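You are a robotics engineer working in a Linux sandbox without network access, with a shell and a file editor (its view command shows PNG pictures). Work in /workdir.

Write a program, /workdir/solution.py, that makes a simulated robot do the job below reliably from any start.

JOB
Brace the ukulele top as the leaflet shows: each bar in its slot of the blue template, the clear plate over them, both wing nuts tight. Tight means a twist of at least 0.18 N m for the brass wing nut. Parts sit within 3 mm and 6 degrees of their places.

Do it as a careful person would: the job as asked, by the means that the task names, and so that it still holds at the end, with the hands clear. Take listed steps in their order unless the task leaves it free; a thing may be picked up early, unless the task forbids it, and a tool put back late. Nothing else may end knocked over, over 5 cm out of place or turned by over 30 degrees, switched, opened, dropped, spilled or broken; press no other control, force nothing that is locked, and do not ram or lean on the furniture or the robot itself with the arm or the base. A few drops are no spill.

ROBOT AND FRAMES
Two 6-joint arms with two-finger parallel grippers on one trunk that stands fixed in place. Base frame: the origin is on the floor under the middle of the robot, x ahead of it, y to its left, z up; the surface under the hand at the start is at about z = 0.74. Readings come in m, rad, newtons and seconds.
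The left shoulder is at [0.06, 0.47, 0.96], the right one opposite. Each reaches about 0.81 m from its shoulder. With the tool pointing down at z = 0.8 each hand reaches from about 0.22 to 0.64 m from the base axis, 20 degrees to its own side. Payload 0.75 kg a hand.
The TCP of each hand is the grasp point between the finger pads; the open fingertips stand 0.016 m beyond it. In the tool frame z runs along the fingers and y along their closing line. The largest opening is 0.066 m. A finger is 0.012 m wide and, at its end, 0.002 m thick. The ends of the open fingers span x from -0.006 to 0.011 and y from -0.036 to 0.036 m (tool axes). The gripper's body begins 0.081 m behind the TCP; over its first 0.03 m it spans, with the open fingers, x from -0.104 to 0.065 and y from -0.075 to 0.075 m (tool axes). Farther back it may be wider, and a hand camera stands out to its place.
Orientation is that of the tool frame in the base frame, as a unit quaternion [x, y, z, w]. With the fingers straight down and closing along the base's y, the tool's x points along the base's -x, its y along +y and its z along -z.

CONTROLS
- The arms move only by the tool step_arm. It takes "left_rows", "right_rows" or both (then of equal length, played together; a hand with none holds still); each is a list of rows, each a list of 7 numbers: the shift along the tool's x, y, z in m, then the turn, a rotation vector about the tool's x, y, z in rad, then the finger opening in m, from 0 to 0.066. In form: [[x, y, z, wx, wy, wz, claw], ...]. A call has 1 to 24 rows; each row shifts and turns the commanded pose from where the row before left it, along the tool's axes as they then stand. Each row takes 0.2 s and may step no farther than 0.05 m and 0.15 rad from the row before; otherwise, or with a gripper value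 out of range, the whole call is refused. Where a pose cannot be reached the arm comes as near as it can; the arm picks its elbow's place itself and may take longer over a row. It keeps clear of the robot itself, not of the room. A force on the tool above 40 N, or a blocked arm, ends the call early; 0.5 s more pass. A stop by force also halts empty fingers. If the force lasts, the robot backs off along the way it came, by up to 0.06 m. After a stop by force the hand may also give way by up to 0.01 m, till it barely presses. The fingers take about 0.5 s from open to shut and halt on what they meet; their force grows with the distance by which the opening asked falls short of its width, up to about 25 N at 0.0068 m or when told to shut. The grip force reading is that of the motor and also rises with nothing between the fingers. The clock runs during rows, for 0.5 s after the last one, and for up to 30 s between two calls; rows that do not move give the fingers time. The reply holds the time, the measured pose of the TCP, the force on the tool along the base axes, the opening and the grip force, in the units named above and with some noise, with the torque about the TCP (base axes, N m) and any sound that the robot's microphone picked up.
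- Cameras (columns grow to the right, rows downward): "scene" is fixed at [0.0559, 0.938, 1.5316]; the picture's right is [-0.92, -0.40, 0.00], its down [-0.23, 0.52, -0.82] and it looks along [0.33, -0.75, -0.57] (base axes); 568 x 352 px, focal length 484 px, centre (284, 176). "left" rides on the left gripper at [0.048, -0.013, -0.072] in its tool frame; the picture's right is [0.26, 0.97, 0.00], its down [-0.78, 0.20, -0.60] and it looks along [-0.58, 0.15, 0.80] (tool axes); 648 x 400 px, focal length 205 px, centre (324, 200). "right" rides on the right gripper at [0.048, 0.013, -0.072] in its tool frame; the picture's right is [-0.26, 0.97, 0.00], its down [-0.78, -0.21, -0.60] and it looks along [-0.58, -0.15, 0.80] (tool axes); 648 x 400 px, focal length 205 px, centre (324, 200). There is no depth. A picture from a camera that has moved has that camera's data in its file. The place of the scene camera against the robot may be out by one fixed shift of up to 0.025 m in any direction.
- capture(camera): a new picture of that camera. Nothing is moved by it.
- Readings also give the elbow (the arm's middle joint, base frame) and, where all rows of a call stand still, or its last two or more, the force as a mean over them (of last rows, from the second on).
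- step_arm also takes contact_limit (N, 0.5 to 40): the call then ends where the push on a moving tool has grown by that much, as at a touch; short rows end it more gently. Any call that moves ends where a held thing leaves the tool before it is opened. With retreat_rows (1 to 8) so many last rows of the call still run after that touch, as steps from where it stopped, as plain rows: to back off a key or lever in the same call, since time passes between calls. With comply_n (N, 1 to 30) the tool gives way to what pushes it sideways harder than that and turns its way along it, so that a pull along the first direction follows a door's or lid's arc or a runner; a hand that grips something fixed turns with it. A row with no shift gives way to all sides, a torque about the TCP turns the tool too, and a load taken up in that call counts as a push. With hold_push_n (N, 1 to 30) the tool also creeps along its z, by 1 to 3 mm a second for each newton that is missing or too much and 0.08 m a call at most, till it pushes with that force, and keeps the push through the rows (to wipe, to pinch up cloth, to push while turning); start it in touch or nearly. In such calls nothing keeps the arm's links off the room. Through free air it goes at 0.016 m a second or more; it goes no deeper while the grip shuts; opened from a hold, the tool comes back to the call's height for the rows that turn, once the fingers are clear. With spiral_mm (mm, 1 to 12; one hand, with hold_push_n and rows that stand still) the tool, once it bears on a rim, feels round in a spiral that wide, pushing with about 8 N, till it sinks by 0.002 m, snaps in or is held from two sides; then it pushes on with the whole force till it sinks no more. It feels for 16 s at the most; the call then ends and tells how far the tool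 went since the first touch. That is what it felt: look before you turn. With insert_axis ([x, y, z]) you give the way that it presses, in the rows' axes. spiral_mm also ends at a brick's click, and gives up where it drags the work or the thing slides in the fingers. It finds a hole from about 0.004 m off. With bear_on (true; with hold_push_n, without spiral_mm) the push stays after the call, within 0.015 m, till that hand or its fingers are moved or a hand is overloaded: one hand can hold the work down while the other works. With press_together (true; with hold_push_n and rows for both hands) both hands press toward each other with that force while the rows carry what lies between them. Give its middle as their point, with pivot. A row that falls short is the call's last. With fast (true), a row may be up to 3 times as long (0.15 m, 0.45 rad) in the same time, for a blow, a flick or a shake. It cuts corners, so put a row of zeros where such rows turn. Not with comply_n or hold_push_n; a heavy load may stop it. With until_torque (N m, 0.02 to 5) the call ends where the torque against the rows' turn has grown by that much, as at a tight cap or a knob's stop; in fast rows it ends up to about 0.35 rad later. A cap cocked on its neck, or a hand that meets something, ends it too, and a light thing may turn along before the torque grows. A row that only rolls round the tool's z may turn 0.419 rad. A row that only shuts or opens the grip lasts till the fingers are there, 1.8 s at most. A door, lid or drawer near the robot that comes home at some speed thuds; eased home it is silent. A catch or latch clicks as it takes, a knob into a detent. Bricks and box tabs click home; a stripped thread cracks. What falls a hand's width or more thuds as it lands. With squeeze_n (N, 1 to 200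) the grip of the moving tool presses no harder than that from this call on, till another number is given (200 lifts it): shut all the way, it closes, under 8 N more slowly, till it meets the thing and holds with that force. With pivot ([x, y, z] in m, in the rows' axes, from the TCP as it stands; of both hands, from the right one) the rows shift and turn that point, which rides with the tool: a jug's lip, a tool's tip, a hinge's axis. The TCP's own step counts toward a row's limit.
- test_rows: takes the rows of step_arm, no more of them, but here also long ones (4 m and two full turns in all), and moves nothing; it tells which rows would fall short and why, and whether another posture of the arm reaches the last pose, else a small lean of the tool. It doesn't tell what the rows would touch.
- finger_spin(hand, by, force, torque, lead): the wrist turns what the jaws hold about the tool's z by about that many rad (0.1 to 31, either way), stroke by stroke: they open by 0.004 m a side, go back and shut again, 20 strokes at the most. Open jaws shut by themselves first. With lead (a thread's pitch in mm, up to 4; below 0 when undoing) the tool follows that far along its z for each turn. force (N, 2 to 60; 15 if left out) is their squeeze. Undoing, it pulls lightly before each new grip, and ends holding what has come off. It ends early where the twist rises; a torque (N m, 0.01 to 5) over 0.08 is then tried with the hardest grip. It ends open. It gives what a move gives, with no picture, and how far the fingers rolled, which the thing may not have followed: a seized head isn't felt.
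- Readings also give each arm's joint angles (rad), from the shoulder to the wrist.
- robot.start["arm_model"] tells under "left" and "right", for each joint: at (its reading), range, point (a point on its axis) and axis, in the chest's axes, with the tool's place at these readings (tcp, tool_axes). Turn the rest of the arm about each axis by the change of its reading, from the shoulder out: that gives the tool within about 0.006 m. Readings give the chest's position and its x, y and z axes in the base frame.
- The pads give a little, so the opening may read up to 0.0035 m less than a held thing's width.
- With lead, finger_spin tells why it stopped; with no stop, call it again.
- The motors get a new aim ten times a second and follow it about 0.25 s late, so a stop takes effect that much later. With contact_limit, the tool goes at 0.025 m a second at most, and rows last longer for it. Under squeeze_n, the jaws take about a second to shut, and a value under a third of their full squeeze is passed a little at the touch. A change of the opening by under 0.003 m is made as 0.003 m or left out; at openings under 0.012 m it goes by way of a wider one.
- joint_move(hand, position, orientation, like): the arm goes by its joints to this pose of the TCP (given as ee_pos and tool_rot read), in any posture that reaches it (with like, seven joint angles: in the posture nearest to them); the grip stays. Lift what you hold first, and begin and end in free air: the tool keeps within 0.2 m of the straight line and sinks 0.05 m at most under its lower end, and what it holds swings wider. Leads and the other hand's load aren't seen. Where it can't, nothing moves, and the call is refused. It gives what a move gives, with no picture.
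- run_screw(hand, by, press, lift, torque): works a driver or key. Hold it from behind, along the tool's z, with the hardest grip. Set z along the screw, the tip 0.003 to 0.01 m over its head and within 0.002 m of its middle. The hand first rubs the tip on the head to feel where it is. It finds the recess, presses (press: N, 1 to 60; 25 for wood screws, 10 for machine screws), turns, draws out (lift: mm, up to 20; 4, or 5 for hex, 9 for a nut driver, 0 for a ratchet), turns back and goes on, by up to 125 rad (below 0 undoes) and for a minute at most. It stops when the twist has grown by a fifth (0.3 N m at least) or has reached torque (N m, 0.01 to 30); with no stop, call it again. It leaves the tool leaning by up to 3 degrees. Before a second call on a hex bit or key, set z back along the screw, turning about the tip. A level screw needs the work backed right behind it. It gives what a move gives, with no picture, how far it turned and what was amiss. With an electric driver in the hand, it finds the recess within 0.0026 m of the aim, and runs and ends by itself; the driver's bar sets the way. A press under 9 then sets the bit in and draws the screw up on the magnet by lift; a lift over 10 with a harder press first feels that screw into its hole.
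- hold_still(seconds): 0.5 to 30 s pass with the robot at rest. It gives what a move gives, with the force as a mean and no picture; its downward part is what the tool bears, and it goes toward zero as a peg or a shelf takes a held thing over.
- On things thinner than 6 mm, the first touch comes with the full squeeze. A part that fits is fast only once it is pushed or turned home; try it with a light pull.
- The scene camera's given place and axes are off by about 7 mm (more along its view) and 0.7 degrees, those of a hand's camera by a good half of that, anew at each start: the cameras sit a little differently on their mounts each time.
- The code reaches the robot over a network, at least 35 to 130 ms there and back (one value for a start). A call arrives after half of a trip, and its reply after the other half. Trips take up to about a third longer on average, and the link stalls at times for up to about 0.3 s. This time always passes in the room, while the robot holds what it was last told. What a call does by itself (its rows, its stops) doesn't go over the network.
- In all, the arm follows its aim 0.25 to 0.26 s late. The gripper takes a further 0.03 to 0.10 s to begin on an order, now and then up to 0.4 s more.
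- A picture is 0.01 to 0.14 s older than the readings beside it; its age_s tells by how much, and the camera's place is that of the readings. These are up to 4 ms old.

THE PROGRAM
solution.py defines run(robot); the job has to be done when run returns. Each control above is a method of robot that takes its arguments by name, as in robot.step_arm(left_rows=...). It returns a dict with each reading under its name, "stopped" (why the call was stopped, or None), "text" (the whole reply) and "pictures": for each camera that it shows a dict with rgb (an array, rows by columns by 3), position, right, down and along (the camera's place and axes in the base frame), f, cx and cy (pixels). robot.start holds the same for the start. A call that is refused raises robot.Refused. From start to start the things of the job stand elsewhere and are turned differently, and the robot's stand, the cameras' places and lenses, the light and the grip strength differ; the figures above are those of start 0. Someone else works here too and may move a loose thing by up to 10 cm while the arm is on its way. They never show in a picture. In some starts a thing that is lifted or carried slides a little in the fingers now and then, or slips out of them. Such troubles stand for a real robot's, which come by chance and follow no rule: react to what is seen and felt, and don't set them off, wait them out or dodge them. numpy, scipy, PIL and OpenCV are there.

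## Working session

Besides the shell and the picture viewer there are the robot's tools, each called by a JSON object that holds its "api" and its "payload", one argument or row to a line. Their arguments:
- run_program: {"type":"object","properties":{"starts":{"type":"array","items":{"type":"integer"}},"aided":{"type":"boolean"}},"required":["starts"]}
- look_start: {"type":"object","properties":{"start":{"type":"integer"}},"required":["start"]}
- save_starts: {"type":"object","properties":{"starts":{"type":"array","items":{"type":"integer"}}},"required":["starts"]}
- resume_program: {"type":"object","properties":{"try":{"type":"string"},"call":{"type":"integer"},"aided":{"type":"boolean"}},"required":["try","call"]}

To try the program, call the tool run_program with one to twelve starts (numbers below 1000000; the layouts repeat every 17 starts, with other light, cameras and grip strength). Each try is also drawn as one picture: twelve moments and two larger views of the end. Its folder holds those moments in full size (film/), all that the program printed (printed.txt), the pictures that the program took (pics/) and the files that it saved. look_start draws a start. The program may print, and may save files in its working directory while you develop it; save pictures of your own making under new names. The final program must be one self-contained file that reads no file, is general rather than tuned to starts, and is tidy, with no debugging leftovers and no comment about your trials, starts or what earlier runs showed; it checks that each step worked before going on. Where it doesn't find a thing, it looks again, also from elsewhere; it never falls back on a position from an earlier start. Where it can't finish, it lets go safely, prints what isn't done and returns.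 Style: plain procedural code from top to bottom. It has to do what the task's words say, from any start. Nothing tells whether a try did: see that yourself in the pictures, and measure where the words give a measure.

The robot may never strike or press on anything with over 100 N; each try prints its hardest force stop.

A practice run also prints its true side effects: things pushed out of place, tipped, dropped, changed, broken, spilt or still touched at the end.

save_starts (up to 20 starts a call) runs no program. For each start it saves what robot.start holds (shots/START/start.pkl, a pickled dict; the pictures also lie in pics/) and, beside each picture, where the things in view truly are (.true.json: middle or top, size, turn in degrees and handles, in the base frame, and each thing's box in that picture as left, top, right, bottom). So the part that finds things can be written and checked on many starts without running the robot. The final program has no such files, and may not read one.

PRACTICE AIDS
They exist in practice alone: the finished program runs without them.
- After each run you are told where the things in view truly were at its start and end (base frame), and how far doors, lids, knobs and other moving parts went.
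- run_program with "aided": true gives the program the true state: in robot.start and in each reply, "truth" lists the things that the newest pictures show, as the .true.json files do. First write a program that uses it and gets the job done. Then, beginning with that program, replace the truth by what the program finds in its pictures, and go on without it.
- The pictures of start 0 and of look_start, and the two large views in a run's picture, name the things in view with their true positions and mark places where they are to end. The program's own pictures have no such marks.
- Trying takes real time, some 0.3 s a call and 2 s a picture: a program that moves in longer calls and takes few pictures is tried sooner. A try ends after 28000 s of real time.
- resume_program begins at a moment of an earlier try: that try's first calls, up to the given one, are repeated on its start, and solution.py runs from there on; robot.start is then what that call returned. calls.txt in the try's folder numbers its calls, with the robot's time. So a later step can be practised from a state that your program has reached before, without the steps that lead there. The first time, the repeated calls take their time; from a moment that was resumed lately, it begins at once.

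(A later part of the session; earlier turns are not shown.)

{"api": "run_program", "payload": {
  "starts": [122,123,124,125,126,127,128,129,130,131,132,133]
}}

```text
start 122: the program ran to its end; ended at 1505 s after 777 calls; force stops 0; side effects: none; picture: runs/034_start122/film.png
truly, at the start (base frame, m): long cross bar middle [0.477, 0.391, 0.753], turned -118.0 degrees; long brace middle [0.428, 0.373, 0.753], turned -90.0 degrees; long brace middle [0.383, 0.373, 0.753], turned -90.0 degrees; long brace middle [0.338, 0.373, 0.753], turned -90.0 degrees; short brace middle [0.308, 0.371, 0.753], turned 89.0 degrees; clear clamping plate middle [0.488, 0.135, 0.76], turned -90.0 degrees; brass wing nut middle [0.466, -0.06, 0.755], turned -11.0 degrees; brass wing nut middle [0.313, -0.085, 0.755], turned -93.0 degrees; fretboard oil bottle middle [0.358, 0.475, 0.78], turned -90.0 degrees; bracing jig middle [0.313, 0.135, 0.777], turned -90.0 degrees; fret wax bottle middle [0.283, 0.475, 0.766], turned -90.0 degrees; string cleaner bottle middle [0.428, 0.475, 0.782], turned -90.0 degrees; green job board middle [0.373, 0.165, 0.743], turned -90.0 degrees; guitar polish bottle middle [0.503, 0.475, 0.79], turned -90.0 degrees; black foam pad middle [0.424, 0.721, 0.851]; wooden care kit middle [0.348, -0.25, 0.755], turned -90.0 degrees
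truly, at the end (base frame, m): long cross bar middle [0.312, 0.043, 0.776], turned 0.0 degrees; short cross bar middle [0.311, 0.117, 0.776], turned 0.0 degrees; long brace middle [0.313, 0.179, 0.776], turned -90.0 degrees; long brace middle [0.281, 0.179, 0.776], turned -81.0 degrees; long brace middle [0.344, 0.178, 0.776], turned -100.0 degrees; short brace middle [0.34, 0.242, 0.776], turned 159.0 degrees; short brace middle [0.286, 0.241, 0.776], turned -161.0 degrees; clear clamping plate middle [0.311, 0.137, 0.795], turned 90.0 degrees; brass wing nut middle [0.311, -0.01, 0.799], turned -29.0 degrees; brass wing nut middle [0.313, 0.282, 0.798], turned 62.0 degrees; fret wax bottle middle [0.283, 0.475, 0.766], turned -90.0 degrees; fretboard oil bottle middle [0.358, 0.475, 0.78], turned -90.0 degrees; string cleaner bottle middle [0.428, 0.475, 0.782], turned -90.0 degrees; guitar polish bottle middle [0.503, 0.475, 0.79], turned -90.0 degrees; wooden care kit middle [0.348, -0.25, 0.755], turned -90.0 degrees; black foam pad middle [0.424, 0.721, 0.851]
short brace in slot 6: the short brace is not where it was seen
Done: the top is braced and both wing nuts are tight.

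start 123: the program ran to its end; ended at 1973 s after 1025 calls; force stops 0; side effects: none; picture: runs/034_start123/film.png
truly, at the start (base frame, m): long cross bar middle [0.618, 0.123, 0.753], turned -90.0 degrees; short cross bar middle [0.664, 0.175, 0.744], turned 76.0 degrees; long brace middle [0.522, 0.15, 0.753], turned 101.0 degrees; long brace middle [0.483, 0.123, 0.753], turned -90.0 degrees; long brace middle [0.31, 0.179, 0.753], turned 110.0 degrees; short brace middle [0.393, 0.123, 0.753], turned -90.0 degrees; short brace middle [0.352, 0.113, 0.753], turned -100.0 degrees; clear clamping plate middle [0.588, -0.115, 0.76], turned -90.0 degrees; brass wing nut middle [0.362, -0.309, 0.755], turned 21.0 degrees; brass wing nut middle [0.478, -0.339, 0.755], turned 27.0 degrees; bracing jig middle [0.413, -0.115, 0.777], turned -90.0 degrees; fret wax bottle middle [0.383, 0.225, 0.766], turned -90.0 degrees; fretboard oil bottle middle [0.458, 0.225, 0.78], turned -90.0 degrees; green job board middle [0.473, -0.085, 0.743], turned -90.0 degrees; string cleaner bottle middle [0.528, 0.225, 0.782], turned -90.0 degrees; guitar polish bottle middle [0.603, 0.225, 0.79], turned -90.0 degrees
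truly, at the end (base frame, m): long cross bar middle [0.412, -0.205, 0.776], turned 0.0 degrees; short cross bar middle [0.412, -0.131, 0.776], turned 0.0 degrees; long brace middle [0.413, -0.07, 0.776], turned 90.0 degrees; long brace middle [0.444, -0.072, 0.776], turned 80.0 degrees; long brace middle [0.382, -0.07, 0.776], turned 100.0 degrees; short brace middle [0.44, -0.008, 0.776], turned -20.0 degrees; short brace middle [0.386, -0.007, 0.776], turned -160.0 degrees; clear clamping plate middle [0.413, -0.113, 0.796], turned -91.0 degrees; brass wing nut middle [0.414, 0.032, 0.799], turned -2.0 degrees; brass wing nut middle [0.412, -0.26, 0.8], turned -63.0 degrees; wooden care kit middle [0.448, -0.5, 0.755], turned -90.0 degrees; fret wax bottle middle [0.383, 0.225, 0.766], turned -90.0 degrees; fretboard oil bottle middle [0.458, 0.225, 0.78], turned -90.0 degrees; string cleaner bottle middle [0.528, 0.225, 0.782], turned -90.0 degrees; bracing jig middle [0.413, -0.114, 0.777], turned -90.0 degrees
long brace in slot 5: the long brace did not drop into its slot
Done: the top is braced and both wing nuts are tight.

start 124: the program ran to its end; ended at 1958 s after 1054 calls; force stops 1, the hardest at 40 N; side effects: none; picture: runs/034_start124/film.png
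truly, at the start (base frame, m): long cross bar middle [0.618, 0.223, 0.753], turned -90.0 degrees; short cross bar middle [0.436, 0.214, 0.753], turned 86.0 degrees; long brace middle [0.547, 0.219, 0.753], turned 28.0 degrees; long brace middle [0.483, 0.223, 0.753], turned -90.0 degrees; long brace middle [0.392, 0.241, 0.753], turned 109.0 degrees; short brace middle [0.308, 0.294, 0.751], turned 75.0 degrees; short brace middle [0.288, -0.021, 0.746], turned -83.0 degrees; clear clamping plate middle [0.588, -0.015, 0.76], turned -90.0 degrees; brass wing nut middle [0.343, -0.213, 0.755], turned -33.0 degrees; brass wing nut middle [0.47, -0.277, 0.746], turned -179.0 degrees; bracing jig middle [0.413, -0.015, 0.777], turned -90.0 degrees; green job board middle [0.473, 0.015, 0.743], turned -90.0 degrees; fret wax bottle middle [0.383, 0.325, 0.766], turned -90.0 degrees; fretboard oil bottle middle [0.458, 0.325, 0.78], turned -90.0 degrees; string cleaner bottle middle [0.528, 0.325, 0.782], turned -90.0 degrees; guitar polish bottle middle [0.603, 0.325, 0.79], turned -90.0 degrees
truly, at the end (base frame, m): long cross bar middle [0.41, -0.105, 0.776], turned 179.0 degrees; short cross bar middle [0.411, -0.032, 0.776], turned 0.0 degrees; long brace middle [0.412, 0.03, 0.776], turned -90.0 degrees; long brace middle [0.38, 0.029, 0.776], turned -81.0 degrees; long brace middle [0.443, 0.028, 0.776], turned -100.0 degrees; short brace middle [0.385, 0.092, 0.776], turned 19.0 degrees; short brace middle [0.439, 0.092, 0.776], turned -21.0 degrees; clear clamping plate middle [0.411, -0.014, 0.795], turned -91.0 degrees; brass wing nut middle [0.41, -0.16, 0.799], turned 18.0 degrees; brass wing nut middle [0.413, 0.132, 0.799], turned -78.0 degrees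; fret wax bottle middle [0.383, 0.325, 0.766], turned -90.0 degrees; fretboard oil bottle middle [0.458, 0.325, 0.78], turned -90.0 degrees; wooden care kit middle [0.448, -0.4, 0.755], turned -90.0 degrees; string cleaner bottle middle [0.528, 0.325, 0.782], turned -90.0 degrees; guitar polish bottle middle [0.603, 0.325, 0.79], turned -90.0 degrees
short brace in slot 7: the left arm stopped: stopped in row 1 (left hand): the force on the tool passed its limit at 40 N (the readings are from after the stop); the commanded pose is now the measured one
short brace in slot 7: the fingers missed the short brace
short brace in slot 7: the hands cannot meet to turn the short brace upright
Done: the top is braced and both wing nuts are tight.

start 125: the program ran to its end; ended at 1781 s after 920 calls; force stops 0; side effects: none; picture: runs/034_start125/film.png
truly, at the start (base frame, m): long cross bar middle [0.518, 0.273, 0.753], turned -90.0 degrees; short cross bar middle [0.473, 0.273, 0.753], turned -90.0 degrees; long brace middle [0.456, 0.34, 0.747], turned 180.0 degrees; long brace middle [0.383, 0.273, 0.753], turned -90.0 degrees; long brace middle [0.295, 0.317, 0.753], turned 173.0 degrees; short brace middle [0.442, 0.233, 0.753], turned -86.0 degrees; clear clamping plate middle [0.488, 0.035, 0.76], turned -90.0 degrees; brass wing nut middle [0.299, -0.226, 0.746], turned -176.0 degrees; brass wing nut middle [0.246, -0.188, 0.755], turned 54.0 degrees; bracing jig middle [0.313, 0.035, 0.777], turned -90.0 degrees; black foam pad middle [0.424, 0.621, 0.851]; green job board middle [0.373, 0.065, 0.743], turned -90.0 degrees; fretboard oil bottle middle [0.358, 0.375, 0.78], turned -90.0 degrees; string cleaner bottle middle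 [0.428, 0.375, 0.782], turned -90.0 degrees; guitar polish bottle middle [0.503, 0.375, 0.79], turned -90.0 degrees; fret wax bottle middle [0.283, 0.375, 0.766], turned -90.0 degrees
truly, at the end (base frame, m): long cross bar middle [0.302, -0.056, 0.776], turned -3.0 degrees; short cross bar middle [0.306, 0.018, 0.776], turned 177.0 degrees; long brace middle [0.277, 0.081, 0.776], turned 97.0 degrees; long brace middle [0.34, 0.078, 0.776], turned -103.0 degrees; long brace middle [0.309, 0.08, 0.776], turned 87.0 degrees; short brace middle [0.285, 0.143, 0.776], turned 17.0 degrees; short brace middle [0.338, 0.14, 0.776], turned -23.0 degrees; clear clamping plate middle [0.305, 0.037, 0.795], turned -93.0 degrees; brass wing nut middle [0.299, -0.11, 0.799], turned -6.0 degrees; brass wing nut middle [0.313, 0.182, 0.798], turned -93.0 degrees; fret wax bottle middle [0.283, 0.375, 0.766], turned -90.0 degrees; fretboard oil bottle middle [0.358, 0.375, 0.78], turned -90.0 degrees; black foam pad middle [0.424, 0.621, 0.851]; string cleaner bottle middle [0.428, 0.377, 0.782], turned -90.0 degrees; wooden care kit middle [0.348, -0.35, 0.755], turned -90.0 degrees; guitar polish bottle middle [0.503, 0.375, 0.79], turned -90.0 degrees
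right wing nut on its stud: the wing nut is not where it was seen
check of both wing nuts: the fingers missed the wing nut's hub
Done: the top is braced and both wing nuts are tight.

start 126: the program ran to its end; ended at 1828 s after 943 calls; force stops 0; side effects: none; picture: runs/034_start126/film.png
truly, at the start (base frame, m): long cross bar middle [0.618, 0.223, 0.753], turned -90.0 degrees; short cross bar middle [0.409, 0.223, 0.753], turned 162.0 degrees; long brace middle [0.528, 0.223, 0.753], turned -90.0 degrees; long brace middle [0.474, 0.234, 0.753], turned 88.0 degrees; long brace middle [0.281, 0.237, 0.746], turned 105.0 degrees; short brace middle [0.379, 0.17, 0.753], turned 11.0 degrees; short brace middle [0.411, 0.263, 0.753], turned -173.0 degrees; clear clamping plate middle [0.588, -0.015, 0.76], turned -90.0 degrees; brass wing nut middle [0.427, -0.214, 0.755], turned 43.0 degrees; brass wing nut middle [0.582, -0.247, 0.755], turned -74.0 degrees; fret wax bottle middle [0.383, 0.325, 0.766], turned -90.0 degrees; fretboard oil bottle middle [0.458, 0.325, 0.78], turned -90.0 degrees; bracing jig middle [0.413, -0.015, 0.777], turned -90.0 degrees; string cleaner bottle middle [0.528, 0.325, 0.782], turned -90.0 degrees; green job board middle [0.473, 0.015, 0.743], turned -90.0 degrees; guitar polish bottle middle [0.603, 0.325, 0.79], turned -90.0 degrees
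truly, at the end (base frame, m): long cross bar middle [0.412, -0.107, 0.776], turned 179.0 degrees; short cross bar middle [0.413, -0.033, 0.776], turned 0.0 degrees; long brace middle [0.414, 0.028, 0.776], turned -91.0 degrees; long brace middle [0.445, 0.027, 0.776], turned 79.0 degrees; long brace middle [0.383, 0.027, 0.776], turned 99.0 degrees; short brace middle [0.388, 0.091, 0.776], turned 20.0 degrees; short brace middle [0.442, 0.09, 0.776], turned 159.0 degrees; clear clamping plate middle [0.414, -0.016, 0.795], turned -91.0 degrees; brass wing nut middle [0.412, -0.161, 0.799], turned -69.0 degrees; brass wing nut middle [0.416, 0.131, 0.798], turned 137.0 degrees; fret wax bottle middle [0.383, 0.325, 0.766], turned -90.0 degrees; fretboard oil bottle middle [0.458, 0.325, 0.78], turned -90.0 degrees; black foam pad middle [0.524, 0.571, 0.851]; wooden care kit middle [0.448, -0.4, 0.755], turned -90.0 degrees; string cleaner bottle middle [0.528, 0.325, 0.782], turned -90.0 degrees; guitar polish bottle middle [0.603, 0.325, 0.79], turned -90.0 degrees
long brace in slot 4: the long brace did not drop into its slot
Done: the top is braced and both wing nuts are tight.

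start 127: the program ran to its end; ended at 1936 s after 1007 calls; force stops 1, the hardest at 40 N; side effects: none; picture: runs/034_start127/film.png
truly, at the start (base frame, m): long cross bar middle [0.568, 0.173, 0.753], turned -90.0 degrees; short cross bar middle [0.523, 0.173, 0.753], turned -90.0 degrees; long brace middle [0.494, 0.158, 0.753], turned 87.0 degrees; long brace middle [0.442, 0.188, 0.753], turned 79.0 degrees; long brace middle [0.388, 0.173, 0.753], turned -90.0 degrees; short brace middle [0.284, 0.223, 0.753], turned -163.0 degrees; short brace middle [0.343, 0.175, 0.753], turned 162.0 degrees; clear clamping plate middle [0.538, -0.065, 0.76], turned -90.0 degrees; brass wing nut middle [0.374, -0.275, 0.755], turned -136.0 degrees; brass wing nut middle [0.272, -0.315, 0.75], turned 68.0 degrees; fretboard oil bottle middle [0.408, 0.275, 0.78], turned -90.0 degrees; fret wax bottle middle [0.333, 0.275, 0.766], turned -90.0 degrees; string cleaner bottle middle [0.478, 0.275, 0.782], turned -90.0 degrees; guitar polish bottle middle [0.553, 0.275, 0.79], turned -90.0 degrees; bracing jig middle [0.363, -0.065, 0.777], turned -90.0 degrees; green job board middle [0.423, -0.035, 0.743], turned -90.0 degrees
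truly, at the end (base frame, m): long cross bar middle [0.357, -0.156, 0.776], turned -1.0 degrees; short cross bar middle [0.359, -0.083, 0.776], turned -1.0 degrees; long brace middle [0.39, -0.022, 0.776], turned 79.0 degrees; long brace middle [0.329, -0.022, 0.776], turned 99.0 degrees; long brace middle [0.36, -0.022, 0.776], turned 89.0 degrees; short brace middle [0.388, 0.041, 0.776], turned 159.0 degrees; short brace middle [0.334, 0.042, 0.776], turned 19.0 degrees; clear clamping plate middle [0.359, -0.064, 0.795], turned -91.0 degrees; brass wing nut middle [0.356, -0.211, 0.799], turned -63.0 degrees; brass wing nut middle [0.362, 0.081, 0.798], turned 179.0 degrees; black foam pad middle [0.474, 0.521, 0.851]; wooden care kit middle [0.398, -0.45, 0.755], turned -90.0 degrees; fret wax bottle middle [0.333, 0.275, 0.766], turned -90.0 degrees; fretboard oil bottle middle [0.408, 0.275, 0.78], turned -90.0 degrees; string cleaner bottle middle [0.478, 0.275, 0.782], turned -90.0 degrees; guitar polish bottle middle [0.553, 0.275, 0.79], turned -90.0 degrees
long cross bar in slot 1: the hands cannot meet to turn the long cross bar upright
short brace in slot 6: the short brace is not where it was seen
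short brace in slot 6: the short brace did not drop into its slot
short brace in slot 6: the short brace did not drop into its slot
short brace in slot 6: the left arm stopped: stopped in row 1 (left hand): the force on the tool passed its limit at 40 N (the readings are from after the stop); the commanded pose is now the measured one
right wing nut on its stud: the wing nut does not go over the stud
Done: the top is braced and both wing nuts are tight.

start 128: the program ran to its end; ended at 1432 s after 789 calls; force stops 0; side effects: none; picture: runs/034_start128/film.png
truly, at the start (base frame, m): long cross bar middle [0.668, 0.323, 0.753], turned -90.0 degrees; short cross bar middle [0.623, 0.323, 0.753], turned -90.0 degrees; long brace middle [0.578, 0.323, 0.753], turned -90.0 degrees; long brace middle [0.533, 0.323, 0.753], turned -90.0 degrees; long brace middle [0.471, 0.339, 0.753], turned 89.0 degrees; short brace middle [0.342, 0.367, 0.75], turned 52.0 degrees; short brace middle [0.339, 0.283, 0.746], turned -92.0 degrees; clear clamping plate middle [0.638, 0.085, 0.76], turned -90.0 degrees; brass wing nut middle [0.639, -0.174, 0.746], turned 180.0 degrees; brass wing nut middle [0.431, -0.144, 0.755], turned 136.0 degrees; bracing jig middle [0.463, 0.085, 0.777], turned -90.0 degrees; fret wax bottle middle [0.433, 0.425, 0.766], turned -90.0 degrees; fretboard oil bottle middle [0.508, 0.425, 0.78], turned -90.0 degrees; green job board middle [0.523, 0.115, 0.743], turned -90.0 degrees; string cleaner bottle middle [0.578, 0.425, 0.782], turned -90.0 degrees; wooden care kit middle [0.498, -0.3, 0.755], turned -90.0 degrees
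truly, at the end (base frame, m): long cross bar middle [0.462, -0.006, 0.776], turned 179.0 degrees; short cross bar middle [0.462, 0.067, 0.776], turned -1.0 degrees; long brace middle [0.463, 0.128, 0.776], turned -91.0 degrees; long brace middle [0.432, 0.129, 0.776], turned 99.0 degrees; long brace middle [0.494, 0.127, 0.776], turned -100.0 degrees; short brace middle [0.436, 0.191, 0.776], turned 19.0 degrees; short brace middle [0.49, 0.191, 0.776], turned 159.0 degrees; clear clamping plate middle [0.462, 0.086, 0.795], turned -91.0 degrees; brass wing nut middle [0.464, 0.231, 0.798], turned 177.0 degrees; brass wing nut middle [0.461, -0.061, 0.799], turned -62.0 degrees; fret wax bottle middle [0.433, 0.425, 0.766], turned -90.0 degrees; fretboard oil bottle middle [0.508, 0.425, 0.78], turned -90.0 degrees; string cleaner bottle middle [0.578, 0.425, 0.782], turned -90.0 degrees; wooden care kit middle [0.498, -0.3, 0.755], turned -90.0 degrees; guitar polish bottle middle [0.653, 0.425, 0.79], turned -90.0 degrees
Done: the top is braced and both wing nuts are tight.

start 129: the program ran to its end; ended at 1419 s after 753 calls; force stops 0; side effects: none; picture: runs/034_start129/film.png
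truly, at the start (base frame, m): long cross bar middle [0.518, 0.373, 0.753], turned -90.0 degrees; short cross bar middle [0.473, 0.373, 0.753], turned -90.0 degrees; long brace middle [0.428, 0.373, 0.753], turned -90.0 degrees; long brace middle [0.305, 0.372, 0.753], turned -103.0 degrees; long brace middle [0.338, 0.373, 0.753], turned -90.0 degrees; short brace middle [0.246, 0.422, 0.753], turned -22.0 degrees; short brace middle [0.229, 0.381, 0.753], turned -177.0 degrees; clear clamping plate middle [0.488, 0.135, 0.76], turned -90.0 degrees; brass wing nut middle [0.255, -0.098, 0.755], turned -114.0 degrees; brass wing nut middle [0.442, -0.094, 0.755], turned 91.0 degrees; bracing jig middle [0.313, 0.135, 0.777], turned -90.0 degrees; fretboard oil bottle middle [0.358, 0.475, 0.78], turned -90.0 degrees; green job board middle [0.373, 0.165, 0.743], turned -90.0 degrees; fret wax bottle middle [0.283, 0.475, 0.766], turned -90.0 degrees; string cleaner bottle middle [0.428, 0.475, 0.782], turned -90.0 degrees; guitar polish bottle middle [0.503, 0.475, 0.79], turned -90.0 degrees
truly, at the end (base frame, m): long cross bar middle [0.308, 0.045, 0.776], turned 179.0 degrees; short cross bar middle [0.309, 0.118, 0.776], turned -1.0 degrees; long brace middle [0.311, 0.181, 0.776], turned -91.0 degrees; long brace middle [0.342, 0.179, 0.776], turned -101.0 degrees; long brace middle [0.28, 0.181, 0.776], turned -81.0 degrees; short brace middle [0.284, 0.243, 0.776], turned 19.0 degrees; short brace middle [0.338, 0.242, 0.776], turned -21.0 degrees; clear clamping plate middle [0.309, 0.138, 0.795], turned 89.0 degrees; brass wing nut middle [0.313, 0.283, 0.798], turned 42.0 degrees; fret wax bottle middle [0.283, 0.475, 0.766], turned -90.0 degrees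; fretboard oil bottle middle [0.358, 0.475, 0.78], turned -90.0 degrees; string cleaner bottle middle [0.428, 0.475, 0.782], turned -90.0 degrees; guitar polish bottle middle [0.503, 0.475, 0.79], turned -90.0 degrees; wooden care kit middle [0.348, -0.25, 0.755], turned -90.0 degrees; black foam pad middle [0.424, 0.721, 0.851]; bracing jig middle [0.31, 0.137, 0.777], turned -91.0 degrees
short brace in slot 6: the short brace did not drop into its slot
Done: the top is braced and both wing nuts are tight.

start 130: the program ran to its end; ended at 2143 s after 1204 calls; force stops 0; side effects: none; picture: runs/034_start130/film.png
truly, at the start (base frame, m): long cross bar middle [0.665, 0.292, 0.744], turned -179.0 degrees; short cross bar middle [0.623, 0.223, 0.753], turned -90.0 degrees; long brace middle [0.578, 0.223, 0.753], turned -90.0 degrees; long brace middle [0.533, 0.223, 0.753], turned -90.0 degrees; long brace middle [0.495, 0.246, 0.753], turned 96.0 degrees; short brace middle [0.436, 0.214, 0.753], turned -139.0 degrees; short brace middle [0.357, 0.283, 0.753], turned -160.0 degrees; clear clamping plate middle [0.638, -0.015, 0.76], turned -90.0 degrees; brass wing nut middle [0.494, -0.232, 0.755], turned -160.0 degrees; brass wing nut middle [0.594, -0.243, 0.755], turned -155.0 degrees; bracing jig middle [0.463, -0.015, 0.777], turned -90.0 degrees; green job board middle [0.523, 0.015, 0.743], turned -90.0 degrees; fret wax bottle middle [0.433, 0.325, 0.766], turned -90.0 degrees; fretboard oil bottle middle [0.508, 0.325, 0.78], turned -90.0 degrees; string cleaner bottle middle [0.578, 0.325, 0.782], turned -90.0 degrees; guitar polish bottle middle [0.653, 0.325, 0.79], turned -90.0 degrees
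truly, at the end (base frame, m): long cross bar middle [0.464, -0.105, 0.776], turned 180.0 degrees; short cross bar middle [0.463, -0.031, 0.776], turned 0.0 degrees; long brace middle [0.495, 0.029, 0.776], turned -100.0 degrees; long brace middle [0.464, 0.03, 0.776], turned -90.0 degrees; long brace middle [0.433, 0.029, 0.776], turned 100.0 degrees; short brace middle [0.49, 0.092, 0.776], turned -20.0 degrees; short brace middle [0.436, 0.093, 0.776], turned -160.0 degrees; clear clamping plate middle [0.462, -0.014, 0.795], turned -90.0 degrees; brass wing nut middle [0.463, -0.159, 0.799], turned 166.0 degrees; brass wing nut middle [0.464, 0.133, 0.798], turned 68.0 degrees; fret wax bottle middle [0.433, 0.325, 0.766], turned -90.0 degrees; fretboard oil bottle middle [0.508, 0.325, 0.78], turned -90.0 degrees; wooden care kit middle [0.498, -0.4, 0.755], turned -90.0 degrees; black foam pad middle [0.574, 0.571, 0.851]; string cleaner bottle middle [0.578, 0.325, 0.782], turned -90.0 degrees
long cross bar in slot 1: the long cross bar did not drop into its slot
right wing nut on its stud: the wing nut does not go over the stud
right wing nut tight: the wing nut is not tight yet
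Done: the top is braced and both wing nuts are tight.

start 131: the program ran to its end; ended at 1593 s after 855 calls; force stops 0; side effects: none; picture: runs/034_start131/film.png
truly, at the start (base frame, m): long cross bar middle [0.568, 0.323, 0.753], turned -90.0 degrees; short cross bar middle [0.523, 0.323, 0.753], turned -90.0 degrees; long brace middle [0.488, 0.305, 0.753], turned 76.0 degrees; long brace middle [0.433, 0.323, 0.753], turned -90.0 degrees; long brace middle [0.288, 0.317, 0.753], turned 75.0 degrees; short brace middle [0.367, 0.321, 0.753], turned -168.0 degrees; short brace middle [0.411, 0.34, 0.753], turned -92.0 degrees; clear clamping plate middle [0.538, 0.085, 0.76], turned -90.0 degrees; brass wing nut middle [0.516, -0.153, 0.755], turned -4.0 degrees; brass wing nut middle [0.408, -0.13, 0.755], turned 28.0 degrees; bracing jig middle [0.363, 0.085, 0.777], turned -90.0 degrees; green job board middle [0.423, 0.115, 0.743], turned -90.0 degrees; fretboard oil bottle middle [0.408, 0.425, 0.78], turned -90.0 degrees; string cleaner bottle middle [0.478, 0.425, 0.782], turned -90.0 degrees; fret wax bottle middle [0.333, 0.425, 0.766], turned -90.0 degrees; guitar polish bottle middle [0.553, 0.425, 0.79], turned -90.0 degrees
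truly, at the end (base frame, m): long cross bar middle [0.36, -0.006, 0.776], turned -1.0 degrees; short cross bar middle [0.362, 0.068, 0.776], turned -1.0 degrees; long brace middle [0.332, 0.13, 0.776], turned -81.0 degrees; long brace middle [0.362, 0.13, 0.776], turned -91.0 degrees; long brace middle [0.394, 0.128, 0.776], turned -101.0 degrees; short brace middle [0.389, 0.191, 0.776], turned 159.0 degrees; short brace middle [0.336, 0.192, 0.776], turned 19.0 degrees; clear clamping plate middle [0.361, 0.087, 0.795], turned -91.0 degrees; brass wing nut middle [0.36, -0.06, 0.799], turned 89.0 degrees; brass wing nut middle [0.364, 0.232, 0.798], turned -104.0 degrees; fret wax bottle middle [0.333, 0.425, 0.766], turned -90.0 degrees; fretboard oil bottle middle [0.408, 0.425, 0.78], turned -90.0 degrees; string cleaner bottle middle [0.478, 0.425, 0.782], turned -90.0 degrees; wooden care kit middle [0.398, -0.3, 0.755], turned -90.0 degrees; guitar polish bottle middle [0.553, 0.425, 0.79], turned -90.0 degrees; bracing jig middle [0.362, 0.086, 0.777], turned -91.0 degrees
left wing nut on its stud: the wing nut does not go over the stud
right wing nut tight: the wing nut is not tight yet
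Done: the top is braced and both wing nuts are tight.

start 132: the program ran to its end; ended at 1067 s after 390 calls; force stops 0; side effects: none; picture: runs/034_start132/film.png
truly, at the start (base frame, m): long cross bar middle [0.568, 0.223, 0.753], turned -90.0 degrees; short cross bar middle [0.457, 0.232, 0.753], turned 86.0 degrees; long brace middle [0.617, 0.313, 0.746], turned -67.0 degrees; long brace middle [0.416, 0.206, 0.753], turned 92.0 degrees; long brace middle [0.388, 0.223, 0.753], turned -90.0 degrees; short brace middle [0.321, 0.265, 0.753], turned 121.0 degrees; short brace middle [0.27, 0.239, 0.753], turned 14.0 degrees; clear clamping plate middle [0.538, -0.015, 0.76], turned -90.0 degrees; brass wing nut middle [0.335, -0.275, 0.746], turned 0.0 degrees; brass wing nut middle [0.273, -0.267, 0.747], turned -1.0 degrees; bracing jig middle [0.363, -0.015, 0.777], turned -90.0 degrees; black foam pad middle [0.474, 0.571, 0.851]; fretboard oil bottle middle [0.408, 0.325, 0.78], turned -90.0 degrees; string cleaner bottle middle [0.478, 0.325, 0.782], turned -90.0 degrees; green job board middle [0.423, 0.015, 0.743], turned -90.0 degrees; fret wax bottle middle [0.333, 0.325, 0.766], turned -90.0 degrees
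truly, at the end (base frame, m): long cross bar middle [0.367, -0.106, 0.776], turned -179.0 degrees; short cross bar middle [0.366, -0.031, 0.776], turned 1.0 degrees; long brace middle [0.617, 0.313, 0.746], turned -67.0 degrees; long brace middle [0.365, 0.031, 0.776], turned 91.0 degrees; long brace middle [0.396, 0.029, 0.776], turned 81.0 degrees; short brace middle [0.321, 0.265, 0.753], turned 121.0 degrees; short brace middle [0.27, 0.239, 0.753], turned 14.0 degrees; clear clamping plate middle [0.547, 0.041, 0.76], turned -90.0 degrees; brass wing nut middle [0.335, -0.275, 0.746], turned 0.0 degrees; brass wing nut middle [0.273, -0.267, 0.747], turned -1.0 degrees; fret wax bottle middle [0.333, 0.325, 0.766], turned -90.0 degrees; black foam pad middle [0.474, 0.571, 0.851]; fretboard oil bottle middle [0.408, 0.325, 0.78], turned -90.0 degrees; wooden care kit middle [0.398, -0.4, 0.755], turned -90.0 degrees; guitar polish bottle middle [0.553, 0.325, 0.79], turned -90.0 degrees
long brace in slot 5: the long brace does not show between the fingers
long brace in slot 5: the fingers missed the long brace
long brace in slot 5: the long brace does not show between the fingers
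long brace in slot 5: the fingers missed the long brace
long brace in slot 5: the long brace does not show between the fingers
long brace in slot 5: the fingers missed the long brace
long brace in slot 5: the long brace does not show between the fingers
long brace in slot 5: the fingers missed the long brace
long brace in slot 5: the fingers missed the long brace
long brace in slot 5: the fingers missed the long brace
Not done: long brace in slot 5; short brace in slot 6; short brace in slot 7; bottles back in place; check of the bars; clear plate; right wing nut on its stud; left wing nut on its stud; right wing nut run down; left wing nut tight; right wing nut tight; check of both wing nuts

start 133: the program ran to its end; ended at 1777 s after 904 calls; force stops 1, the hardest at 40 N; side effects: none; picture: runs/034_start133/film.png
truly, at the start (base frame, m): long cross bar middle [0.618, 0.323, 0.753], turned -90.0 degrees; short cross bar middle [0.573, 0.323, 0.753], turned -90.0 degrees; long brace middle [0.528, 0.323, 0.753], turned -90.0 degrees; long brace middle [0.483, 0.323, 0.753], turned -90.0 degrees; long brace middle [0.438, 0.323, 0.753], turned -90.0 degrees; short brace middle [0.393, 0.364, 0.753], turned 166.0 degrees; short brace middle [0.297, 0.364, 0.751], turned -161.0 degrees; clear clamping plate middle [0.588, 0.085, 0.76], turned -90.0 degrees; brass wing nut middle [0.614, -0.17, 0.747], turned -174.0 degrees; brass wing nut middle [0.336, -0.15, 0.755], turned -21.0 degrees; bracing jig middle [0.413, 0.085, 0.777], turned -90.0 degrees; fretboard oil bottle middle [0.458, 0.425, 0.78], turned -90.0 degrees; green job board middle [0.473, 0.115, 0.743], turned -90.0 degrees; fret wax bottle middle [0.383, 0.425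, 0.766], turned -90.0 degrees; string cleaner bottle middle [0.528, 0.425, 0.782], turned -90.0 degrees; guitar polish bottle middle [0.603, 0.425, 0.79], turned -90.0 degrees
truly, at the end (base frame, m): long cross bar middle [0.408, 0.005, 0.776], turned 1.0 degrees; short cross bar middle [0.406, 0.078, 0.776], turned -179.0 degrees; long brace middle [0.406, 0.14, 0.776], turned 91.0 degrees; long brace middle [0.375, 0.139, 0.776], turned 102.0 degrees; long brace middle [0.437, 0.139, 0.776], turned 81.0 degrees; short brace middle [0.377, 0.201, 0.776], turned -159.0 degrees; short brace middle [0.431, 0.203, 0.776], turned -19.0 degrees; clear clamping plate middle [0.406, 0.098, 0.795], turned -89.0 degrees; brass wing nut middle [0.404, 0.243, 0.798], turned -49.0 degrees; brass wing nut middle [0.409, -0.049, 0.799], turned -50.0 degrees; fret wax bottle middle [0.383, 0.425, 0.766], turned -90.0 degrees; fretboard oil bottle middle [0.458, 0.425, 0.78], turned -90.0 degrees; string cleaner bottle middle [0.528, 0.425, 0.782], turned -90.0 degrees; wooden care kit middle [0.448, -0.3, 0.755], turned -90.0 degrees; black foam pad middle [0.524, 0.671, 0.851]; guitar polish bottle middle [0.603, 0.425, 0.79], turned -90.0 degrees
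short brace in slot 6: the short brace did not drop into its slot
short brace in slot 6: the hands cannot meet to turn the short brace upright
left wing nut on its stud: the left arm stopped: stopped in row 1 (left hand): the force on the tool passed its limit at 40 N (the readings are from after the stop); the commanded pose is now the measured one
Done: the top is braced and both wing nuts are tight.
```

```bash
cd /workdir; ls runs/034_start132 runs/034_start132/pics | head -30; ls runs/034_start132/pics | wc -l; ls runs/034_start132/pics | tail -20
```

```text
runs/034_start132:
calls.txt
film
film.png
pics
printed.txt
solution.py

runs/034_start132/pics:
000_left.json
000_left.png
000_right.json
000_right.png
000_scene.json
000_scene.png
001_left.json
001_left.png
002_right.json
002_right.png
011_right.json
011_right.png
013_right.json
013_right.png
016_right.json
016_right.png
020_right.json
020_right.png
023_right.json
023_right.png
026_right.json
232
399_right.json
399_right.png
401_right.json
401_right.png
403_right.json
403_right.png
405_right.json
405_right.png
409_right.json
409_right.png
418_right.json
418_right.png
420_right.json
420_right.png
422_right.json
422_right.png
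424_right.json
424_right.png
428_right.json
428_right.png
```

View /workdir/runs/034_start132/film.png

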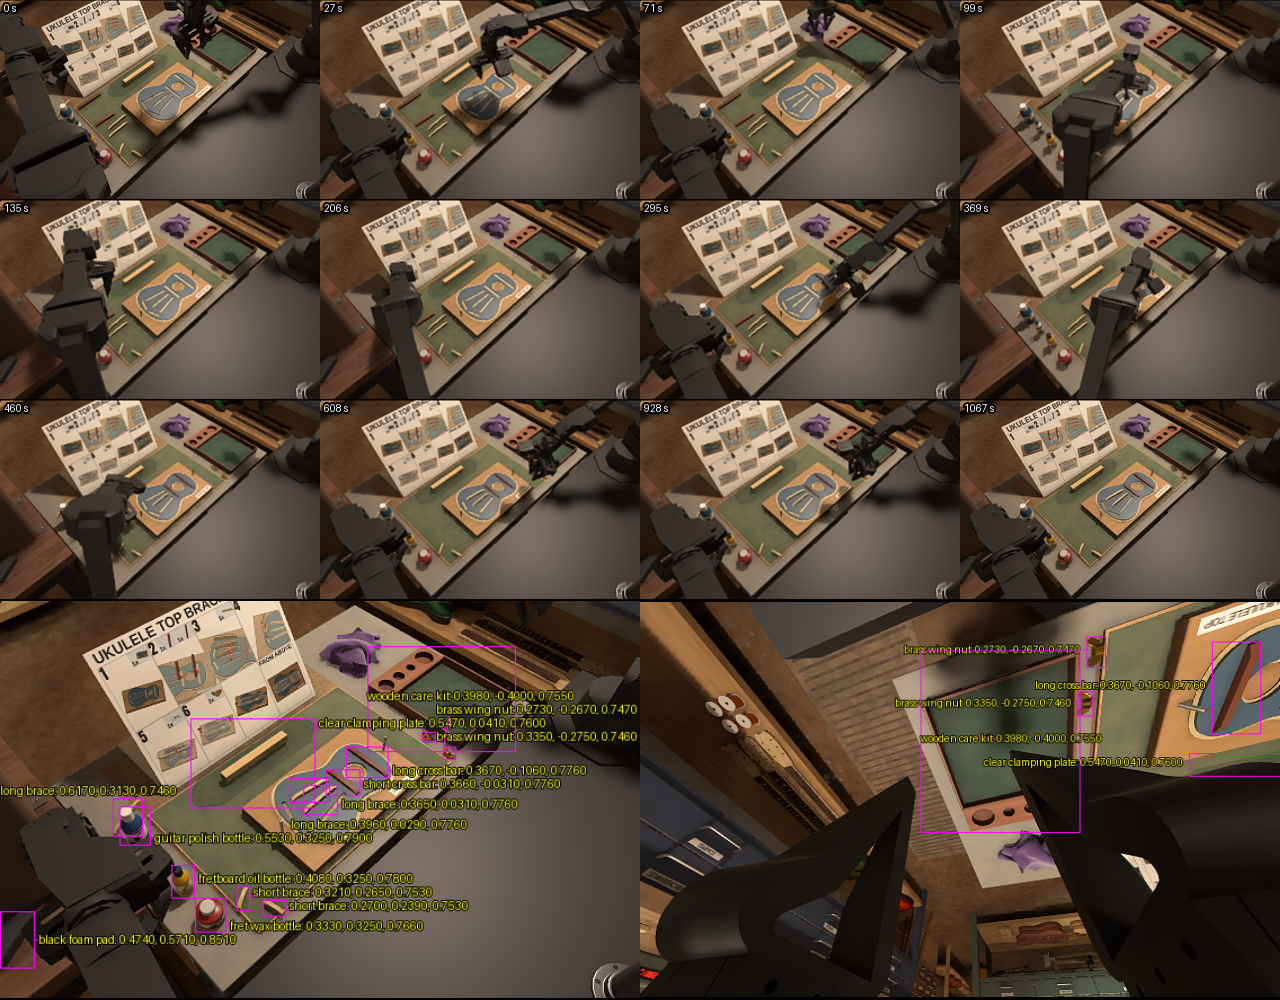

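```bash
cd /workdir; cat src/27_find.py; python3 - <<'E'
import cv2,glob,numpy as np
fs=sorted(glob.glob('/workdir/runs/034_start132/pics/*_right.png'))
print([f.split('/')[-1][:3] for f in fs])
print([f.split('/')[-1][:3] for f in sorted(glob.glob('/workdir/runs/034_start132/pics/*_left.png'))])
ims=[cv2.imread(f) for f in fs[-6:]]
cv2.imwrite('/workdir/v/m132.png',np.vstack([np.hstack(ims[i:i+2]) for i in (0,2,4)]))
E
```

```text
# ---------------------------------------------------------------- finding the parts

BENCH = ((-0.145, 0.36), (-0.29, 0.39))     # where parts may lie
PARTS = ["plate", "long cross bar", "short cross bar"] + ["long brace"] * 3 + ["short brace"] * 2 + ["wing nut"] * 2


def on_base(points):
    return abs(ground(points) - BASE_TOP) < MM


def tint_of(kind, point=None):
    """The tint under which a part's surroundings read higher than the part."""
    if kind == "wing nut":
        return np.array([-0.7, -0.3, 1, -0.6])
    if "brace" not in kind:
        return np.array([-1.5, 1, 0.5, 0])
    return np.array([1.5, -1, -0.5, 0] if point is not None and on_base(point) else [-1.5, 0.8, 0.5, -0.2])


def standout(views, grid, tint):
    """How far each point of a grid differs in warmth from its surroundings, in all views at once."""
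    total, least, weight = np.zeros(grid.shape[:2]), np.ones(grid.shape[:2]), np.full(grid.shape[:2], 1e-3)
    either_way = on_base(grid)
    for view in views:
        pixels, ray = project(view, grid), view["camera"][0] - grid
        length = norm(ray)
        valid = (sample(view["clear"], pixels) > 0.99) & (ray[..., 2] > 0.45 * length) & (length < 0.36)
        if valid.any():
            shade = tones(sample(smoothed(view), pixels)) @ tint
            shade = np.clip(np.where(valid, shade, np.median(shade[valid])) * 100 + 160, 0, 255).astype(np.uint8)
            warmer = cv2.medianBlur(shade, 23) - shade.astype(float)
            warmer = np.clip((np.where(either_way, abs(warmer), warmer) - 2) / 12, 0, 1)
            share = valid * (0.2 * ray[..., 2] / length ** 2) ** 2
            total, weight, least = total + share * warmer, weight + share, np.where(valid, np.minimum(least, warmer), least)
    image = total / weight * (0.6 + 0.4 * np.sqrt(least))
    rims = np.maximum(np.percentile(image, 45, axis=0)[None], np.percentile(image, 55, axis=1)[:, None])
    return ndimage.grey_closing(np.maximum(image - 1.2 * rims, 0), 4).astype(np.float32)


def patches(image, grid, kind):
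    """Oblong patches of a part's size that stand out in an image: (spot, heading), strongest first."""
    length, width = (26 * MM, 12 * MM) if kind == "wing nut" else (2 * HALF[kind][0], max(2 * HALF[kind][1], 9 * MM))
    cell = grid[1, 0, 0] - grid[0, 0, 0]
    axis = np.arange(-int(length / 2 / cell) - 11, int(length / 2 / cell) + 12) * cell
    offsets, responses = level_grid(axis, axis, 0.0), []
    headings = np.arange(0, 180, 6 if length > 0.06 else 12) * DEG
    for heading in headings:
        along, across, _ = np.moveaxis(offsets @ about_z(heading), -1, 0)
        zones = [(abs(along) < length / 2) & (abs(across) < width / 2),
                 (abs(along) < length / 2) & (abs(abs(across) - width / 2 - 7 * MM) < 3 * MM),
                 (abs(abs(along) - length / 2 - 8 * MM) < 5 * MM) & (abs(across) < width / 2)]
        kernel = sum(weight * zone / zone.sum() for weight, zone in zip((1, -0.7, -0.7), zones))
        responses.append(cv2.filter2D(image, -1, kernel.astype(np.float32), borderType=cv2.BORDER_CONSTANT))
    best, which = np.max(responses, 0), np.argmax(responses, 0)
    peaks = np.argwhere((best == ndimage.maximum_filter(best, 13)) & (best > 0.1))
    return [(grid[i, j], headings[which[i, j]]) for i, j in sorted(peaks, key=lambda index: -best[tuple(index)])]


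def height_of(kind, axes):
    """How high a part's origin is over its lowest point when it is turned so."""
    return -(bulk_of(kind) @ axes[2]).min()


def resting(kind, spot, heading, roll=0.0):
    """The pose of a part that lies at this spot, propped up by any step under it."""
    along = np.linspace(-1, 1, 12) * HALF[kind][0]
    floor = ground(spot + along[:, None] * about_z(heading)[:, 0])
    slopes = (floor[6:, None] - floor[:6]) / (along[6:, None] - along[:6])
    heights = floor[:6] - slopes * along[:6]
    best = np.argmax(heights)
    return (np.r_[spot[:2], heights.flat[best] + height_of(kind, about_x(roll))],
            about_z(heading) @ about_y(-np.arctan(slopes.flat[best])) @ about_x(roll))


def grounded(kind, pose):
    """A fitted pose, made exact where the part lies flat on a level top."""
    for roll in (0, 125, -125) if kind == "wing nut" else (0, 90, 180, 270):
        flat = resting(kind, pose[0], heading_of(pose), roll * DEG)
        sag = abs(spine(kind, flat) - spine(kind, pose))[:, 2].max()
        if abs(flat[1][2, 0]) < 1e-6 and sag < 3.5 * MM and norm(difference(flat, pose)[3:]) < (9 if kind == "wing nut" else 20) * DEG:
            return flat
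    return pose


def guesses(kind, spot, heading):
    """The ways in which a part may lie about this spot and heading."""
    if kind == "wing nut":
        return [resting(kind, spot, swing * DEG, roll * DEG) for swing in range(0, 180, 20) for roll in (0, 90, -90, 125, -125)]
    swings = np.arange(-2, 3) * 2.5 * MM / HALF[kind][0]
    rolls = [0] if kind == "plate" else range(0, 360, 45)
    return [resting(kind, spot, heading + swing, roll * DEG) for swing in swings for roll in rolls]


def spine(kind, pose):
    return carry(pose, np.outer(np.linspace(-1, 1, 11) * HALF[kind][0], [1, 0, 0]))


def best_views(views, points, count):
    """The nearest and fullest views of these points, from directions that differ."""
    views = [view for view in views if sample(view["clear"], project(view, points)).mean() > 0.6]
    rays, chosen = [view["camera"][0] - points.mean(0) for view in views], []
    ranges = [norm(ray) / sample(view["clear"], project(view, points)).mean() ** 2 for view, ray in zip(views, rays)]
    while len(chosen) < min(count, len(views)):
        costs = [far * (1 + sum(max(0.0, 0.5 - norm(unit(ray) - unit(rays[j]))) for j in chosen)) for far, ray in zip(ranges, rays)]
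        chosen.append(min(set(range(len(views))) - set(chosen), key=costs.__getitem__))
    return [views[i] for i in chosen]


def spread_of(pose, shifts, turns):
    """The covariance of a pose that may be out by these mm along, and degrees about, its own axes."""
    axes = np.kron(np.eye(2), pose[1])
    return axes * np.r_[np.array(shifts) * MM, np.array(turns) * DEG] ** 2 @ axes.T


def tone_at(views, points):
    """The middle tones at these points, in each view that has them in sight."""
    found = []
    for view in views:
        pixels = project(view, points)
        seen = sample(view["clear"], pixels) > 0.99
        found.append(np.median(tones(sample(view["rgb"], pixels[seen])), 0) if seen.any() else np.full(4, np.nan))
    return np.array(found)


def middle_of(values, otherwise):
    return np.median(values[np.isfinite(values)]) if np.isfinite(values).any() else otherwise


def doubt_of(views, kind, pose):
    """From 0 to 1: how far the colour belies the kind, or runs on past an end, as along a rim."""
    if kind == "wing nut":
        yellow = tone_at(views, carry(pose, cylinder(5.5, [-2]))) @ [0, 1, -1, 0.6]
        return np.clip((0.6 - middle_of(yellow, 1)) / 0.2, 0, 1)
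    doubts = []
    for end in (1, -1):
        inner = tone_at(views, carry(pose, np.outer(np.linspace(0.2, 0.85, 6) * end * HALF[kind][0], [1, 0, 0])))
        past = tone_at(views, carry(pose, np.outer(end * (HALF[kind][0] + np.arange(5, 11) * MM), [1, 0, 0])))
        redness, step = middle_of(inner @ [1, -1, 0, 0], 0.3), middle_of(norm((inner - past)[:, :3]), 1)
        if "cross" in kind:
            doubts += [(0.33 - redness) / 0.08, (0.2 - step) / 0.1]
        else:
            doubts += [(redness - 0.3) / 0.08, (0.35 - step) / 0.2 * (kind != "plate")]
    return np.clip(max(doubts), 0, 1)


def examine(views, kind, poses, reach=6 * MM):
    """The pose near one of those given at which a part best fits the views, and its share."""
    if not views:
        return poses[0], 0.0
    along, across = (np.arange(-end, end + MM, 1.5 * MM) for end in (reach * (4 if kind == "plate" else 1), reach))
    heights = (-6, -3, 0, 3, 6) if reach > 15 * MM else (-3, 0, 3)
    shifts = np.vstack([level_grid(along, across, z * MM).reshape(-1, 3) for z in heights]) @ about_z(heading_of(poses[0])).T
    tint, turns = tint_of(kind, poses[0][0]), {"wing nut": (12, 12, 12), "plate": (0.5, 2, 3)}.get(kind, (12, 5, 5))
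    found = []
    for _, start in search_body(views, SHAPES[kind], poses, tint, shifts)[:4]:
        pose, share, _ = fit_body(views, SHAPES[kind], start, tint, (4, 3, 2, 2), spread_of(start, (4, 4, 3), turns))
        found.append((pose, share - 0.3 * doubt_of(views, kind, pose) - 0.05 * (pose[1][2, 2] < 0.9)))
    return max(found, key=lambda fit: fit[1])


def missing():
    known = [thing["kind"] for thing in JOB["things"]]
    return [kind for kind in dict.fromkeys(PARTS) if known.count(kind) < PARTS.count(kind)]


def overlaps(kind, pose):
    """True if a part at this pose would lie within something else, or where none was felt."""
    return (np.mean(distances(spine(kind, pose), obstacles()) < 1.5 * MM) > 0.3
            or any(norm(pose[0] - spot) < 8 * MM for spot in JOB["barren"]))


def search_bench(views, least):
    """Add the missing parts that fit the views by at least this share to the known things."""
    for kind in missing():
        cell, rise = (3 * MM, 20 * MM) if kind == "plate" else (1.5 * MM, 6 * MM)
        grid = level_grid(np.arange(*BENCH[0], cell), np.arange(*BENCH[1], cell), 0.0)
        grid[..., 2] = ground(grid) + rise
        image = standout(views, grid, tint_of(kind))
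        image *= distances(grid.reshape(-1, 3), obstacles()).reshape(image.shape) > 2 * MM
        for edge in carry(JOB["place"], JIG_POINTS):
            cv2.circle(image, [int(index) for index in (edge - grid[0, 0])[1::-1] / cell], 3, 0, -1)
        found = []
        for spot, heading in patches(image, grid, kind)[:20]:
            pose = resting(kind, spot, heading)
            near = best_views(views, spine(kind, pose), 3)
            if len(near) > 1 and not overlaps(kind, pose):
                found.append(examine(near, kind, guesses(kind, spot, heading), 4 * cell))
                log("candidate", kind, show(found[-1][0]), found[-1][1])
                if found[-1][1] > 0.8:
                    enter(kind, *found.pop())
            if kind not in missing():
                break
        for pose, share in sorted(found, key=lambda fit: -fit[1]):
            if share > least + 0.1 * on_base(pose[0]):
                enter(kind, pose, share)


def enter(kind, pose, share):
    if kind in missing() and not overlaps(kind, pose):
        JOB["things"].append({"kind": kind, "pose": grounded(kind, pose), "share": share,
                              "hand": None, "grip": None, "done": False, "tries": 0})
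['000', '002', '011', '013', '016', '020', '023', '026', '030', '032', '036', '038', '041', '043', '125', '136', '141', '158', '160', '267', '269', '271', '273', '277', '281', '283', '285', '287', '291', '300', '302', '304', '306', '310', '314', '316', '318', '320', '324', '333', '335', '337', '339', '343', '347', '349', '351', '353', '357', '366', '368', '370', '372', '376', '380', '382', '384', '386', '390', '399', '401', '403', '405', '409', '418', '420', '422', '424', '428']
['000', '001', '047', '050', '054', '057', '059', '062', '064', '067', '069', '072', '074', '076', '080', '082', '085', '087', '090', '093', '098', '104', '106', '118', '120', '165', '167', '170', '177', '179', '195', '198', '200', '202', '205', '212', '214', '227', '229', '231', '233', '237', '243', '246', '261', '263']
```

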